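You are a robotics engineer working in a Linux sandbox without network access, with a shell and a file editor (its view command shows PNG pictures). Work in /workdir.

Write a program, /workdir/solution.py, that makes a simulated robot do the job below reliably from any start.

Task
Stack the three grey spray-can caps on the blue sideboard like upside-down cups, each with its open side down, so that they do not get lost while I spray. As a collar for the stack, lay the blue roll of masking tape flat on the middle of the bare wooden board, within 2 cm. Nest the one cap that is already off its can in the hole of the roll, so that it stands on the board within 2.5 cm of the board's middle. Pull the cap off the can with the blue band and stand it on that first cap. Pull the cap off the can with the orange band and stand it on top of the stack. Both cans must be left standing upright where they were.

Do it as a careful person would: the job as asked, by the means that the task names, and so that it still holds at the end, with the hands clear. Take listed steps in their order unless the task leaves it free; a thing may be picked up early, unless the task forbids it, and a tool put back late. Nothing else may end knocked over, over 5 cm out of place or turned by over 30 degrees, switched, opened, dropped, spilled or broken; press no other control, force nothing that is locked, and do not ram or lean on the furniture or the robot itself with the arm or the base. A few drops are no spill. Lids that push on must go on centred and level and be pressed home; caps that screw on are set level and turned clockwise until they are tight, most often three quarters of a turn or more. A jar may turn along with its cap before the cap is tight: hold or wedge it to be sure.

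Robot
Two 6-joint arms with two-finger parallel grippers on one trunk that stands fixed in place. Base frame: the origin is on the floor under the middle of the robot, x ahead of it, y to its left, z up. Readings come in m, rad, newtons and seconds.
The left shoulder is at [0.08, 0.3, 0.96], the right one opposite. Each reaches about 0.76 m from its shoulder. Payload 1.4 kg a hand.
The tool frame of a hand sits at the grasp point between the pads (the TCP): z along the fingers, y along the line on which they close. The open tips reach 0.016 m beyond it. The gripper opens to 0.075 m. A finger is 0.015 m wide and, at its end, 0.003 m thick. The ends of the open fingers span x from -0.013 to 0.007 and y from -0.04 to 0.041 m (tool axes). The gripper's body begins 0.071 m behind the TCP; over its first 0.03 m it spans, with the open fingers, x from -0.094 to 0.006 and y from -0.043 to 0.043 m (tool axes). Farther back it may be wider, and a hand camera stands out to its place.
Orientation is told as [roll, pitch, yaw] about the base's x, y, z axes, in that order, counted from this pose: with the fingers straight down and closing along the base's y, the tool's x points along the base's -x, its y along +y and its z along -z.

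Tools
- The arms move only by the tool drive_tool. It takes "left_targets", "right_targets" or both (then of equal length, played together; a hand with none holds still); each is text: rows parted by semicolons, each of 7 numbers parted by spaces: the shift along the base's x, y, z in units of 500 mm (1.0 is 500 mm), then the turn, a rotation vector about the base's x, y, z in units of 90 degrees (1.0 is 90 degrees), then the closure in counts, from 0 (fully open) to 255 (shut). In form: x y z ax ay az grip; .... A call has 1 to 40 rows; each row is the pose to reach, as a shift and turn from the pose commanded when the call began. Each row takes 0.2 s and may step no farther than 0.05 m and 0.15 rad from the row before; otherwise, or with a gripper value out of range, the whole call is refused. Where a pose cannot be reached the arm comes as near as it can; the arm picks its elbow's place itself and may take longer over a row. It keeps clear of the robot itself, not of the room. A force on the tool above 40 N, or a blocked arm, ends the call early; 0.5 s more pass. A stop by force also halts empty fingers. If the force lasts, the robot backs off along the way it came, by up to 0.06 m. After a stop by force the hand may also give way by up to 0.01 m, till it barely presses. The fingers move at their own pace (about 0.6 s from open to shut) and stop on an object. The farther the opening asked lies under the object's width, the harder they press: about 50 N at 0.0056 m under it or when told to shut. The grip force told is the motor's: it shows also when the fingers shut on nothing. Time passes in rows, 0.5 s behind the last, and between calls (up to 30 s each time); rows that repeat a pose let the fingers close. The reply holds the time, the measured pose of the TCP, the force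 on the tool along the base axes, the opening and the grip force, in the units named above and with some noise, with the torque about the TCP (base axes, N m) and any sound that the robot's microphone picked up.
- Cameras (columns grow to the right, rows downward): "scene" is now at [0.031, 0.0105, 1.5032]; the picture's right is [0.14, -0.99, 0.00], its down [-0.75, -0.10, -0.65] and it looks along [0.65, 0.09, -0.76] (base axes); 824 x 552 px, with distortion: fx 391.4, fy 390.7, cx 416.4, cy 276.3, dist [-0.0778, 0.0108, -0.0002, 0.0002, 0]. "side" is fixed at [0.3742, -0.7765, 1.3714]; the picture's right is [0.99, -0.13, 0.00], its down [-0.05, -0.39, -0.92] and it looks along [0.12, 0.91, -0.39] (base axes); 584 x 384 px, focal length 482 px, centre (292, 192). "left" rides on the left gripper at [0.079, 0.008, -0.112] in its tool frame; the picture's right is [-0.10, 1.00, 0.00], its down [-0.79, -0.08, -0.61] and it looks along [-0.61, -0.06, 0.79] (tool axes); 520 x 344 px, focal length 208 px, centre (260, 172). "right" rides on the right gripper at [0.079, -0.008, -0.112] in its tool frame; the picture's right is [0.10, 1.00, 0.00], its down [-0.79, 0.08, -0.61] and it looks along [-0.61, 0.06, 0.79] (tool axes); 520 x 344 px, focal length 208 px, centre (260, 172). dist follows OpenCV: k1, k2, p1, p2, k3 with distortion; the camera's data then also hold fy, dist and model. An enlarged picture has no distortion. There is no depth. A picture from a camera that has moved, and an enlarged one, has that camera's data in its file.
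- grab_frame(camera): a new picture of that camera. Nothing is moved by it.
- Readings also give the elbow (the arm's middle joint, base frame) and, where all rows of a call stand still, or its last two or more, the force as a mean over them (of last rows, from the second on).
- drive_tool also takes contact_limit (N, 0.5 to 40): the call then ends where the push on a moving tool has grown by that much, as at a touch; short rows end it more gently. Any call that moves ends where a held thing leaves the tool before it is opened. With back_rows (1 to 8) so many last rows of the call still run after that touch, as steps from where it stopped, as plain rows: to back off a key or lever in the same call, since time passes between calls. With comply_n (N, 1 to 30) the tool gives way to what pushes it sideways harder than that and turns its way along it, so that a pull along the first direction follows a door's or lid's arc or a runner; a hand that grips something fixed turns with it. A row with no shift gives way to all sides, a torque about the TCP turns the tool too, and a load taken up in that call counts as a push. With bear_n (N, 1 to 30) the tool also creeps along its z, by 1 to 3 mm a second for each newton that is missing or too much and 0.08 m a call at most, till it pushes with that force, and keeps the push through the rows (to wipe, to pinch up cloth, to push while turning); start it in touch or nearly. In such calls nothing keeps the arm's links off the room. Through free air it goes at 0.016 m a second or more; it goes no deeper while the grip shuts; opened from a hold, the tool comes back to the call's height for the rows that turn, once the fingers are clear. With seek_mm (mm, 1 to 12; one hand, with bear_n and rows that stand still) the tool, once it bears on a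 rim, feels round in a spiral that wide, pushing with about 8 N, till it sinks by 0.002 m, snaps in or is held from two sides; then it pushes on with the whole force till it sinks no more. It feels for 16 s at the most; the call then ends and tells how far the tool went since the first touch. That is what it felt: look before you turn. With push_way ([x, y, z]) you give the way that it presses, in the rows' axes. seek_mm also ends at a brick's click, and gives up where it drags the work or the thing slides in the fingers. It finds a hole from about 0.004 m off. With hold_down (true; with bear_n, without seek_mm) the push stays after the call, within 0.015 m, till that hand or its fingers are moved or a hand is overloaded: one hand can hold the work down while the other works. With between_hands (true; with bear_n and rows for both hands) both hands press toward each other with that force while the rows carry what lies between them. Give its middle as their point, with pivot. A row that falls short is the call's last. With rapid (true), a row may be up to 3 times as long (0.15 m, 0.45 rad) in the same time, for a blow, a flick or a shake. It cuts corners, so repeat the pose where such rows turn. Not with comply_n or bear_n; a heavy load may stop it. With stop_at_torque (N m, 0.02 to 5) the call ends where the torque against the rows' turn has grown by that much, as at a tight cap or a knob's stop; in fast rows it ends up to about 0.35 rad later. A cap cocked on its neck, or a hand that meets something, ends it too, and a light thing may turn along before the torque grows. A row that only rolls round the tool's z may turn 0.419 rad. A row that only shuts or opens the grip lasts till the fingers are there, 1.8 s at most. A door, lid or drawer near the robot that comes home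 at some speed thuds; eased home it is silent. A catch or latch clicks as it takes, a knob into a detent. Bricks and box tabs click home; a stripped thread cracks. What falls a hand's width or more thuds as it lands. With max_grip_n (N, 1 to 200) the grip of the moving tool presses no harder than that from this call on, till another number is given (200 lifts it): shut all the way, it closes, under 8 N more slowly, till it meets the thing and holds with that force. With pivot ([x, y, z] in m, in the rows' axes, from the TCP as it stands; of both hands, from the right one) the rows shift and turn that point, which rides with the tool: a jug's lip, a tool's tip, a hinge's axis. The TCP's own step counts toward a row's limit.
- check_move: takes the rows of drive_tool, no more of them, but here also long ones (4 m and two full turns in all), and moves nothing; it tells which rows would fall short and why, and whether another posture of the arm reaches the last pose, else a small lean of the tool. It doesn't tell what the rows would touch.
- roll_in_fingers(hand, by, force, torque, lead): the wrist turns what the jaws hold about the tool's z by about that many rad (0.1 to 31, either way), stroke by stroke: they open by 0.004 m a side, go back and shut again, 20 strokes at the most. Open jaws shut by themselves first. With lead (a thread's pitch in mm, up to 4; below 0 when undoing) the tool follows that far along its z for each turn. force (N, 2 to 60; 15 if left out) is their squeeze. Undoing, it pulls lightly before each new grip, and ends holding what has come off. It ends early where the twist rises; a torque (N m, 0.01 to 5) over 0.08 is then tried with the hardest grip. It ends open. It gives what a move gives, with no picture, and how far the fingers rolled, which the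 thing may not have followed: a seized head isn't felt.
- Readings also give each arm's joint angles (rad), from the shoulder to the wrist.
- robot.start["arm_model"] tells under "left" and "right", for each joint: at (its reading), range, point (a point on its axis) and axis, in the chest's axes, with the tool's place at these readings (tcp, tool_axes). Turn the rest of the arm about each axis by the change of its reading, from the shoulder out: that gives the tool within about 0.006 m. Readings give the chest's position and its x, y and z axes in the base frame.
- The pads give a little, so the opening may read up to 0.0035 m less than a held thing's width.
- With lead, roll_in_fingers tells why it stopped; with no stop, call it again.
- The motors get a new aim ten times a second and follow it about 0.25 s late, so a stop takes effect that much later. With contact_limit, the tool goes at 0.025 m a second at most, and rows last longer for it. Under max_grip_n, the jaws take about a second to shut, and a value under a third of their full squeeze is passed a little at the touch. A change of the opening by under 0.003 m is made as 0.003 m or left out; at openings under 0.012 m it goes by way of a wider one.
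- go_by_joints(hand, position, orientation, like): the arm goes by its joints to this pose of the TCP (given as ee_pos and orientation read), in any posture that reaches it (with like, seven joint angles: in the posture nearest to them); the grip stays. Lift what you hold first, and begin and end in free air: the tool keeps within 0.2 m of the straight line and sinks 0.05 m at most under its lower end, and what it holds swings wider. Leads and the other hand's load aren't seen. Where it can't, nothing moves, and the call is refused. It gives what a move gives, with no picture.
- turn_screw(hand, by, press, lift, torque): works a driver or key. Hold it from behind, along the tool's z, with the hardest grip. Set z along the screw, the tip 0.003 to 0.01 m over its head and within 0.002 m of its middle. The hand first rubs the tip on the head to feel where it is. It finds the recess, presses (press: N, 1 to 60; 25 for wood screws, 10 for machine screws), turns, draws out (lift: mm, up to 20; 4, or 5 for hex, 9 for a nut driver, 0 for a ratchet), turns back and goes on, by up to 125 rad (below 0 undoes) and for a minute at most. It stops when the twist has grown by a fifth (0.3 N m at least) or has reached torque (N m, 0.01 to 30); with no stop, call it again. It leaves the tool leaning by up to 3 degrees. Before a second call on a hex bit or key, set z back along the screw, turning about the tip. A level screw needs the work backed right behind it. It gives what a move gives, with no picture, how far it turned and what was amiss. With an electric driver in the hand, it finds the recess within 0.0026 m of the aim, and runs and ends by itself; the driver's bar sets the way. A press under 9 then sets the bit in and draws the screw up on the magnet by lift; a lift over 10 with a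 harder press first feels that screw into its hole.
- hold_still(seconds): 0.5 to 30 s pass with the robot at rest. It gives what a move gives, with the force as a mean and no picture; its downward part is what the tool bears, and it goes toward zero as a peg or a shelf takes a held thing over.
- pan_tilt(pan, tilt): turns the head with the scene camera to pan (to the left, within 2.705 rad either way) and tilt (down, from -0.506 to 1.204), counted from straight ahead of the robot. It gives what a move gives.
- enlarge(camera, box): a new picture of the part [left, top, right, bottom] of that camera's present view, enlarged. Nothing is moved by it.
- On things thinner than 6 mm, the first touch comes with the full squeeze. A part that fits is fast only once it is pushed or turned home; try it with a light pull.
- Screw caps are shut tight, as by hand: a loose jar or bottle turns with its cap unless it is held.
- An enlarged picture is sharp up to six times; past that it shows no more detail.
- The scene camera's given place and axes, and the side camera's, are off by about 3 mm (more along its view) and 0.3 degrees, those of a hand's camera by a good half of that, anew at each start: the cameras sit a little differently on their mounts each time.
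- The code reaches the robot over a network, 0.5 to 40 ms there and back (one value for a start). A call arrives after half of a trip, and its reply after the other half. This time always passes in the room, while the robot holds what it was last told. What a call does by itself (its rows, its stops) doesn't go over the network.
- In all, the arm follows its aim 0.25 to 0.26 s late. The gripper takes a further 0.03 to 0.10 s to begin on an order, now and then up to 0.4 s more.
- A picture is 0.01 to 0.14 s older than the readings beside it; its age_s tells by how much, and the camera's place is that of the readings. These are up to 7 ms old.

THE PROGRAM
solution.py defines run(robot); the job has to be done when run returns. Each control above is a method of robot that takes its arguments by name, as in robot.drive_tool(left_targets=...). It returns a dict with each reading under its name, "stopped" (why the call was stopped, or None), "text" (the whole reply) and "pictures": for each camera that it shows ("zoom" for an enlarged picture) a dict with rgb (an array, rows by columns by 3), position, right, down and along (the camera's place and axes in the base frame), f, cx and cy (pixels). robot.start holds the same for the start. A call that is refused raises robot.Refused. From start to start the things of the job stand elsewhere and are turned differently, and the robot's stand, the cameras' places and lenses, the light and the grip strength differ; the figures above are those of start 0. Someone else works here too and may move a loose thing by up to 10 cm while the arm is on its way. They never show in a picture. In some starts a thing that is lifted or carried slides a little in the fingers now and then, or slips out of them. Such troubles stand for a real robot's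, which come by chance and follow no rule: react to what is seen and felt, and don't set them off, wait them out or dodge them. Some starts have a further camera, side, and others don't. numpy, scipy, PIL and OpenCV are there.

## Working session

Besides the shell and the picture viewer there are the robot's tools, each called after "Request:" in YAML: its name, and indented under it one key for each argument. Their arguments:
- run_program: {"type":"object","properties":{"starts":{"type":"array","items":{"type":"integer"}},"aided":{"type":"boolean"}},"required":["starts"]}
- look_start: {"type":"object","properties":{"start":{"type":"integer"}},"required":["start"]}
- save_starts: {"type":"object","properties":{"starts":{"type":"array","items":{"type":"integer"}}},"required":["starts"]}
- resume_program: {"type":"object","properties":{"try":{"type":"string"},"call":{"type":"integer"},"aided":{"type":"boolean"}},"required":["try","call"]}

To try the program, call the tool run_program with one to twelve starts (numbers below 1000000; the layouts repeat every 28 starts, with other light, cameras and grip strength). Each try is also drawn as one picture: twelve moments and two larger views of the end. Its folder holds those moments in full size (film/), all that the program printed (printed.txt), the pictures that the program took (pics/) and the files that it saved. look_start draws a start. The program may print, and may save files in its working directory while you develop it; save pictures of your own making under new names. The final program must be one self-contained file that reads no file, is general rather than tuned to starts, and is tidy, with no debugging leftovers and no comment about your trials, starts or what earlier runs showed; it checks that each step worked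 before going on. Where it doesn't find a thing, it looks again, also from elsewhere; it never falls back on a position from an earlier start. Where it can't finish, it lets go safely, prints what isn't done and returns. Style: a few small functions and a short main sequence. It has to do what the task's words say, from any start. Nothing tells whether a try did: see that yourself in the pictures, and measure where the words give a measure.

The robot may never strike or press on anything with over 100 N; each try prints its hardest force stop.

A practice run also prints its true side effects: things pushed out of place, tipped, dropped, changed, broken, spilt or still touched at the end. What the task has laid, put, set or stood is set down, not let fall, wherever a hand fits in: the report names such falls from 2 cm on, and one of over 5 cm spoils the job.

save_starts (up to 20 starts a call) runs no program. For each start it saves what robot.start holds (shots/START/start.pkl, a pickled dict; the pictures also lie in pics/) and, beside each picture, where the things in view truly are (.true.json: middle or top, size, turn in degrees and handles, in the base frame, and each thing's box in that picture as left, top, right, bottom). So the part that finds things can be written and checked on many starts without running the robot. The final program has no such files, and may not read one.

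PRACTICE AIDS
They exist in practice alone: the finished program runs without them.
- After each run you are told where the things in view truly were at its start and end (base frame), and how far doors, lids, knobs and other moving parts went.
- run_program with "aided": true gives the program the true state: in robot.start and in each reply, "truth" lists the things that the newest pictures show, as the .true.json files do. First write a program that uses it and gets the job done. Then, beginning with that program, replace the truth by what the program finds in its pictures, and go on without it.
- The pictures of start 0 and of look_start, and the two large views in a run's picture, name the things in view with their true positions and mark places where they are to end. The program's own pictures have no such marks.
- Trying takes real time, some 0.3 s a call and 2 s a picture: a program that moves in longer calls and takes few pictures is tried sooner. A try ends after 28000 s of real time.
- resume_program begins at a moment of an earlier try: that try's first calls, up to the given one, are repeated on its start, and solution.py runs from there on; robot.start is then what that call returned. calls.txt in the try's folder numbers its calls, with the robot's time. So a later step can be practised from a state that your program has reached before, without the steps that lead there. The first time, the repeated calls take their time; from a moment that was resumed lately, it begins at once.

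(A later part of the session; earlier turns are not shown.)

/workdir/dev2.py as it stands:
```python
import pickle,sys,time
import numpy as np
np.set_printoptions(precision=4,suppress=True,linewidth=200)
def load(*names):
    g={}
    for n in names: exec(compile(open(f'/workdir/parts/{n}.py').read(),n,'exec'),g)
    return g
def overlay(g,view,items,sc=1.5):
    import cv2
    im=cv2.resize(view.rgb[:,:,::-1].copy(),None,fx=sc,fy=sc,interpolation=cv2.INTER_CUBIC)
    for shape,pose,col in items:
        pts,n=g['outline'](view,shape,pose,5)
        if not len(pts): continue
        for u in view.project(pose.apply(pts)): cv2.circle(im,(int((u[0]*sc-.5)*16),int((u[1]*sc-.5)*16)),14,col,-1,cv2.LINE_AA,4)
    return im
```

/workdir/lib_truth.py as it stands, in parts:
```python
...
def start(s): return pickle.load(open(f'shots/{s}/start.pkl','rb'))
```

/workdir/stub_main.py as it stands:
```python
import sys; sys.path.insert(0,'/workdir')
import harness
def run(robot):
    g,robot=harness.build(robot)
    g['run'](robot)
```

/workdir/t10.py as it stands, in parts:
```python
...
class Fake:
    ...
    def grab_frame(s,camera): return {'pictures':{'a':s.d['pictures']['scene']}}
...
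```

View /workdir/runs/069_start716/film.png

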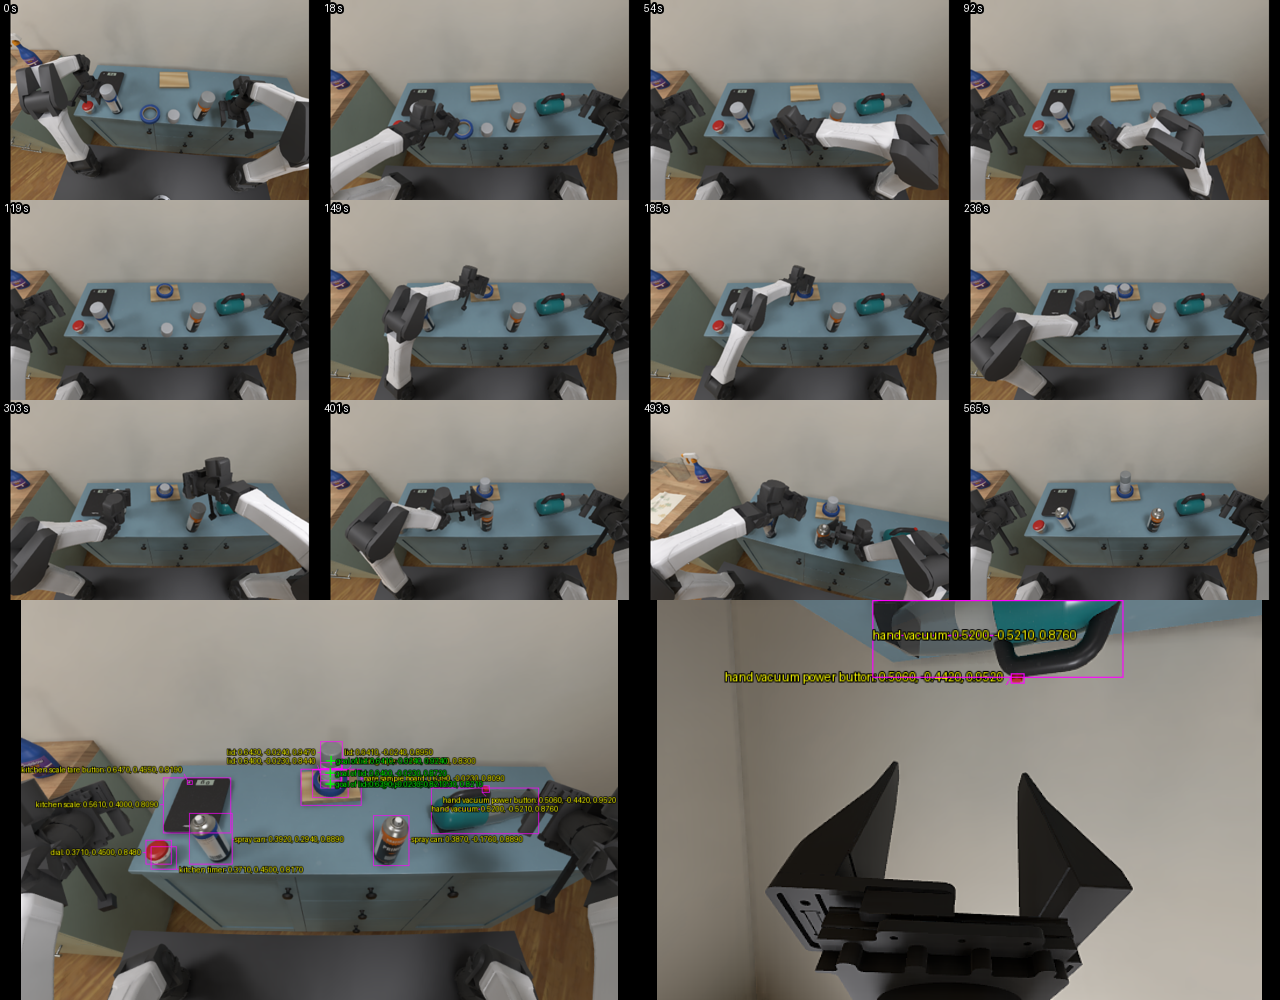

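```bash
cd /workdir && cat harness.py && cp stub_main.py solution.py
```

```text
"""dev only: builds the module from parts and logs what it does"""
import glob,pickle,time,numpy as np,cv2,os
from dev2 import overlay
np.set_printoptions(precision=4,suppress=True,linewidth=200)
def build(robot,verbose=True):
    g={}
    for f in sorted(glob.glob('/workdir/parts/*.py')): exec(compile(open(f).read(),f,'exec'),g)
    os.makedirs('fits',exist_ok=True)
    class R:
        Refused=robot.Refused;start=robot.start;n=0;truth=None;seen=None;known=[];t=0;last=None
        def __getattr__(s,name):
            def call(**k):
                r=getattr(robot,name)(**k);R.n+=1;R.t=r.get('time',R.t);R.last=r
                if r.get('truth'):
                    R.truth=r['truth'];T=things(R)
                    if T!=R.seen:
                        new=[t for t in T if t not in R.known];R.known+=new;R.seen=T
                        if new:say('    T',*new)
                if r.get('stopped'):say('STOP',r['stopped'])
                for l in r['text'].split('\n'):
                    if 'out of reach' in l or 'short' in l: say('SHORT',l[:150])
                    if 'sound' in l or 'heard' in l: say('SOUND',l)
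                return r
            return call
    log=open('log.txt','w')
    def say(*a):
        print('#%d %.0fs'%(R.n,R.t),*a,flush=True,file=log)
        if a[0] in('STOP','TROUBLE') or a[0][:3] in('Set','The') or a[0][0] in 'TN' and a[0]!='TRUTH' or a[0]=='SOUND' and 'pop' not in a[1]:print('#%d'%R.n,*[str(x)[:110] for x in a])
    names={id(v):k for k,v in g.items() if isinstance(v,g['Shape'])}
    names.update({id(s):'TIP%d'%(i+1) for i,s in enumerate(g['CAPS'][1:])})
    fit0=g['fit'];cnt=[0]
    def fit(view,shape,guess,doubt,*a):
        pose,q=fit0(view,shape,guess,doubt,*a);cnt[0]+=1
        tilt=np.degrees(np.arccos(min(1,pose.R[:,2]@guess.R[:,2])))
        say('  fit',names.get(id(shape),'held' if shape.collar is None else 'pile'),'scene' if view.camera.p[2]>1.3 else 'hand',pose.p.round(4),'d',((pose.p-guess.p)*1e3).round(1),'tilt %.1f q %.2f'%(tilt,q))
        cv2.imwrite('fits/%03d_%03d.jpg'%(R.n,cnt[0]),overlay(g,view,[(shape,guess,(0,0,255)),(shape,pose,(0,255,0))],1.0 if view.size[0]>600 else 1.5))
        return pose,q
    g['fit']=fit
    def wrap(name):
        f=g[name]
        def w(*a,**k):
            say('>',name,*[getattr(x,'name',x) for x in a if isinstance(x,(str,g['Arm']))]);return f(*a,**k)
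        g[name]=w
    for n in('look_behind_cans','stand_aside','make_room','shut_on','take_bearings','lay_tape','stack_cap','stack_loose_cap','park','let_go','uncap','pull','set_down','stand_up','recover','carry_can','plan_pull','pull_apart','put_aside','move_can','clear_away','stand_can','hover','tip_over'):
        if n in g: wrap(n)
    A=g['Arm'];s0=A.settle;g0=A.grip
    def settle(self,pose,*a,**k):
        n=R.n;s0(self,pose,*a,**k)
        say('  settle',self.name[0],pose.p.round(3),'yt',np.degrees(g['level_numbers'](pose)[3:]).round(0),'calls',R.n-n,'miss',((self.pose.p-pose.p)*1e3).round(1),'lead',((self.command.p-self.reading.p)*1e3).round(0),'slack %d'%(self.balls(pose)[2]*1e3))
    def grip(self,*a,**k):
        g0(self,*a,**k);say('  grip',self.name[0],a,'->',self.opening,R.last[self.name+'_grasp_force'])
    t0=A.touch_down
    def touch_down(self,pose,*a,**k):
        n=R.n;t0(self,pose,*a,**k)
        say('  down',self.name[0],'calls',R.n-n,'miss',((self.pose.p-pose.p)*1e3).round(1),'lead',((self.command.p-self.reading.p)*1e3).round(0),'F',R.last[self.name+'_ft_force'])
    A.touch_down=touch_down
    si0=A.sight
    def sight(self,*a,**k):
        r=si0(self,*a,**k)
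        if len(a)>2: say('  corr',self.name[0],(self.correction.p*1e3).round(),np.degrees(g['rotvec'](self.correction.R)).round(1))
        return r
    A.sight=sight
    l0=A.learn
    def learn(self,*a):
        l0(self,*a);say('  offsets',self.name[0],np.degrees(self.offsets).round(1))
    A.learn=learn
    r0=g['route']
    def route(arm,goal,*a):
        t=time.process_time();P=r0(arm,goal,*a);c=g['passage_cost'](arm,np.array([g['level_numbers'](p) for p in [arm.pose]+P]))
        say('  route',arm.name[0],goal.p.round(3),np.degrees(g['level_numbers'](goal)[3:]).round(),'n',len(P),'cost %.1f %.1f %.1f'%(c[0],c.max(),c[-1]),'cpu %.1f'%(time.process_time()-t));return P
    g['route']=route;g['print']=say
    d0=g['drive'];g['LOG']=[1]
    def drive(moves,**k):
        try: d0(moves,**k)
        finally:
          if g['LOG'][0] or len(moves)>1:
            for a in moves: say('    d',a.name[0],a.pose.p.round(4),'yt',np.degrees(g['level_numbers'](a.pose)[3:]).round(1),'lead',((a.command.p-a.reading.p)*1e3).round(0),np.degrees(g['rotvec'](a.command.R@a.reading.R.T)).round(1),'F',R.last.get(a.name+'_ft_force'),a.opening)
    g['drive']=drive
    i0=g['is_seated']
    def is_seated(arm,foot):
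        c=arm.pose*arm.held_at;ok=i0(arm,foot);say('SEATED' if ok else 'Not seated',((c.p-foot)*1e3).round(1),np.degrees(np.arccos(c.R[2,2])).round(1));return ok
    g['is_seated']=is_seated
    A.settle=settle;A.grip=grip;g['say']=say;g['RR']=R
    W=g['World'];v0=W.survey
    def survey(self):
        v0(self)
        if self.lost or self.lacks_cap(): return say('LOST',self.lost,self.lacks_cap())
        say('SURVEY board',self.board.p[:2],'tape',self.tape.p,'stack',[c.p for c in self.stack],'loose',[(c.p,g['CAPS'].index(s),round(float(np.degrees(np.arctan2(c.R[1,0],c.R[0,0]))))) for c,s in self.loose.items()],{k:(c.p[:2],bool(self.capped[k])) for k,c in self.cans.items()})
        v=self.view;im=v.rgb[:,:,::-1].copy();im[self.unexplained>0]//=2
        for x,y,r,top in self.clutter:
            a,b=v.project(np.array([[x,y,.8],[x,y,top]])).astype(int);cv2.line(im,tuple(a),tuple(b),(0,255,255),1);cv2.circle(im,tuple(a),2,(0,0,255),-1)
        cv2.imwrite('fits/%03d_survey.jpg'%R.n,im)
        if R.truth: say('TRUTH',things(R))
    W.survey=survey
    return g,R()
def things(R):
    t=R.truth;t=t['things'] if isinstance(t,dict) else t
    return [(x['name'][:6],x['centre'],x['tilt'])+((x['yaw'],) if x['tilt']>30 else ()) for x in t if x['name'] in('masking tape','bare sample board','lid','spray can')]
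```

Request:
run_program:
  starts: [716]
  aided: true

```text
start 716: the program ran to its end; ended at 536 s after 403 calls; force stops 0; side effects: none; picture: runs/070_start716/film.png
truly, at the start (base frame, m): masking tape middle [0.371, 0.1, 0.812], turned 90.0 degrees; bare sample board middle [0.639, -0.023, 0.809], turned -85.0 degrees; lid middle [0.361, -0.03, 0.826], turned 90.0 degrees; spray can middle [0.389, 0.296, 0.889], turned 156.0 degrees; lid middle [0.389, 0.296, 0.973], turned 156.0 degrees; spray can middle [0.387, -0.172, 0.889], turned -43.0 degrees; lid middle [0.387, -0.172, 0.973], turned -43.0 degrees; dial middle [0.371, 0.45, 0.848], turned to 0.0 degrees (shut 0.0, open 355.0); kitchen timer middle [0.371, 0.45, 0.817], turned 90.0 degrees; kitchen scale middle [0.561, 0.4, 0.809], turned 90.0 degrees; hand vacuum middle [0.52, -0.521, 0.876], turned 100.0 degrees; kitchen scale tare button middle [0.647, 0.455, 0.819], slid to -0.0 (shut 0.0, open 0.002); top sideboard drawer middle [0.474, -0.15, 0.63], slid to 0.0 (shut 0.0, open 0.308)
truly, at the end (base frame, m): masking tape middle [0.641, -0.023, 0.83], turned 70.0 degrees; bare sample board middle [0.639, -0.023, 0.809], turned -85.0 degrees; lid middle [0.641, -0.023, 0.844], turned 109.0 degrees; spray can middle [0.392, 0.292, 0.889], turned 157.0 degrees; lid middle [0.641, -0.023, 0.895], turned -36.0 degrees; spray can middle [0.383, -0.172, 0.889], turned -43.0 degrees; lid middle [0.645, -0.023, 0.947], turned -147.0 degrees; dial middle [0.371, 0.45, 0.848], turned to 0.0 degrees (shut 0.0, open 355.0); hand vacuum power button middle [0.506, -0.442, 0.952], slid to -0.0 (shut 0.0, open 0.002); kitchen timer middle [0.371, 0.45, 0.817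], turned 90.0 degrees; hand vacuum middle [0.52, -0.521, 0.876], turned 100.0 degrees; kitchen scale middle [0.561, 0.4, 0.809], turned 90.0 degrees; kitchen scale tare button middle [0.647, 0.455, 0.819], slid to -0.0 (shut 0.0, open 0.002)
truly, parts that move: dial turns from 0 (shut) to 355 (open) degrees: 0 at the start, 0 to 0 on the way, 0 at the end; kitchen scale tare button slides from 0 (shut) to 2 (open) mm: -0 at the start, -0 to -0 on the way, -0 at the end; top sideboard drawer slides from 0 (shut) to 308 (open) mm: 0 at the start, 0 to 0 on the way, 0 at the end; hand vacuum power button slides from 0 (shut) to 2 (open) mm: -0 at the start, -0 to -0 on the way, -0 at the end; left sideboard door turns from 0 (shut) to 108 (open) degrees: 0 at the start, 0 to 0 on the way, 0 at the end
#403 The caps are stacked in the roll and both cans are in their places.
```

```bash
cd /workdir && cp good_069.py solution.py && ls runs | tail -2
```

```text
069_start723
070_start716
```

```bash
cd /workdir && cat > stub_peek.py <<'EOF'
def run(robot):
    print(robot.start["text"][:2500])
    t = robot.start.get("truth")
    t = t["things"] if isinstance(t, dict) else t
    print([(x["name"], x["centre"], x["tilt"], x["yaw"]) for x in t or [] if x["name"] in ("lid", "spray can")])
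    r = robot.grab_frame(camera="scene")
    t = r.get("truth")
    t = t["things"] if isinstance(t, dict) else t
    print([(x["name"], x["centre"], x["tilt"], x["yaw"]) for x in t or [] if x["name"] in ("lid", "spray can")])
    robot.grab_frame(camera="left")
EOF
cp stub_peek.py solution.py; grep -n "uncap" runs/070_start716/log.txt
```

```text
253:#139 193s > uncap blue
513:#269 367s > uncap orange
```

Request:
resume_program:
  try: "069_start716"
  call: 295
  aided: true

```text
start 716: the program ran to its end; ended at 396 s after 2 calls; force stops 0; side effects: spray paint/cap is still touched; picture: runs/071_start716/film.png
truly, at the start (base frame, m): masking tape middle [0.371, 0.1, 0.812], turned 90.0 degrees; bare sample board middle [0.639, -0.023, 0.809], turned -85.0 degrees; lid middle [0.361, -0.03, 0.826], turned 90.0 degrees; spray can middle [0.389, 0.296, 0.889], turned 156.0 degrees; lid middle [0.389, 0.296, 0.973], turned 156.0 degrees; spray can middle [0.387, -0.172, 0.889], turned -43.0 degrees; lid middle [0.387, -0.172, 0.973], turned -43.0 degrees; dial middle [0.371, 0.45, 0.848], turned to 0.0 degrees (shut 0.0, open 355.0); kitchen timer middle [0.371, 0.45, 0.817], turned 90.0 degrees; kitchen scale middle [0.561, 0.4, 0.809], turned 90.0 degrees; hand vacuum middle [0.52, -0.521, 0.876], turned 100.0 degrees; kitchen scale tare button middle [0.647, 0.455, 0.819], slid to -0.0 (shut 0.0, open 0.002); top sideboard drawer middle [0.474, -0.15, 0.63], slid to 0.0 (shut 0.0, open 0.308)
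truly, at the end (base frame, m): masking tape middle [0.64, -0.023, 0.83], turned 71.0 degrees; bare sample board middle [0.639, -0.023, 0.809], turned -85.0 degrees; lid middle [0.64, -0.023, 0.844], turned 109.0 degrees; spray can middle [0.392, 0.294, 0.889], turned 157.0 degrees; lid middle [0.641, -0.024, 0.895], turned -36.0 degrees; spray can middle [0.394, -0.027, 0.89], turned -68.0 degrees; lid middle [0.395, -0.025, 0.974], turned -68.0 degrees; hand vacuum power button middle [0.506, -0.442, 0.952], slid to -0.0 (shut 0.0, open 0.002); hand vacuum middle [0.52, -0.521, 0.876], turned 100.0 degrees; top sideboard drawer middle [0.474, -0.15, 0.63], slid to 0.0 (shut 0.0, open 0.308)
truly, parts that move: dial turns from 0 (shut) to 355 (open) degrees: 0 at the start, 0 to 0 on the way, 0 at the end; kitchen scale tare button slides from 0 (shut) to 2 (open) mm: -0 at the start, -0 to -0 on the way, -0 at the end; top sideboard drawer slides from 0 (shut) to 308 (open) mm: 0 at the start, 0 to 0 on the way, 0 at the end; left sideboard door turns from 0 (shut) to 108 (open) degrees: 0 at the start, 0 to 0 on the way, 0 at the end; hand vacuum power button slides from 0 (shut) to 2 (open) mm: -0 at the start, -0 to -0 on the way, -0 at the end
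time: 396.3
left_ee_pos: [0.3952, -0.0162, 0.9913]
left_orientation: [-1.831, -1.539, 0.401]
left_ft_force: [-2.5, -1.1, 2.4]
left_wrist_torque: [-0.03, 0.01, 0.03]
left_opening: 0.0642
left_grasp_force: 49.9
left_joint angles: [0.449, 0.295, 0.0, 2.311, -1.049, 0.59, 0.042]
left_elbow: [0.1469, 0.258, 1.213]
right_ee_pos: [0.2992, -0.4191, 1.0806]
right_orientation: [0.056, -1.049, -0.522]
right_ft_force: [0.3, 0.3, 0.1]
right_wrist_torque: [-0.07, 0.03, -0.04]
right_opening: 0.075
right_grasp_force: 0.1
right_joint angles: [-0.475, -0.737, 0.0, 2.213, 0.616, 1.555, 0.023]
right_elbow: [-0.08, -0.228, 1.1559]
left joints allow a turn about the tool's z of: [2.094, -1.92]
chest position: [-0.0001, 0.0, 0.96]
chest axes: [[1.0, 0.0, 0.0], [0.0, 1.0, 0.0], [0.0, 0.0, 1.0]]
head pan, tilt: [-0.002, 0.901]
[('lid', [0.64, -0.023, 0.844], 0, 109.0), ('spray can', [0.392, 0.294, 0.889], 0, 157.0), ('lid', [0.641, -0.024, 0.895], 0, -36.0), ('spray can', [0.394, -0.027, 0.89], 1, -68.0), ('lid', [0.395, -0.025, 0.974], 1, -68.0)]
[('lid', [0.64, -0.023, 0.844], 0, 109.0), ('spray can', [0.392, 0.294, 0.889], 0, 157.0), ('lid', [0.641, -0.024, 0.895], 0, -36.0), ('spray can', [0.394, -0.027, 0.89], 1, -68.0), ('lid', [0.395, -0.025, 0.974], 1, -68.0)]
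```

```bash
cd /workdir && cp good_069.py solution.py && ls runs | tail -2
```

```text
070_start716
071_start716
```

```bash
cd /workdir && cmp solution.py good_069.py && echo same && ls runs | sed 's/.*start//' | sort -n | uniq | tr '\n' ' '
```

```text
same
0 1 2 3 4 5 6 7 8 9 10 11 12 13 14 15 16 17 19 21 22 23 25 26 27 28 102 104 105 143 145 146 147 148 150 153 154 156 159 162 164 200 201 203 207 208 211 213 214 216 217 219 220 229 230 234 237 248 257 301 303 306 310 313 316 319 322 325 329 332 335 393 395 397 398 399 401 402 404 407 410 412 416 560 562 565 568 570 573 576 579 581 583 584 586 617 619 620 622 623 625 627 628 630 631 633 634 700 702 705 708 710 713 716 719 720 721 722 723 
```

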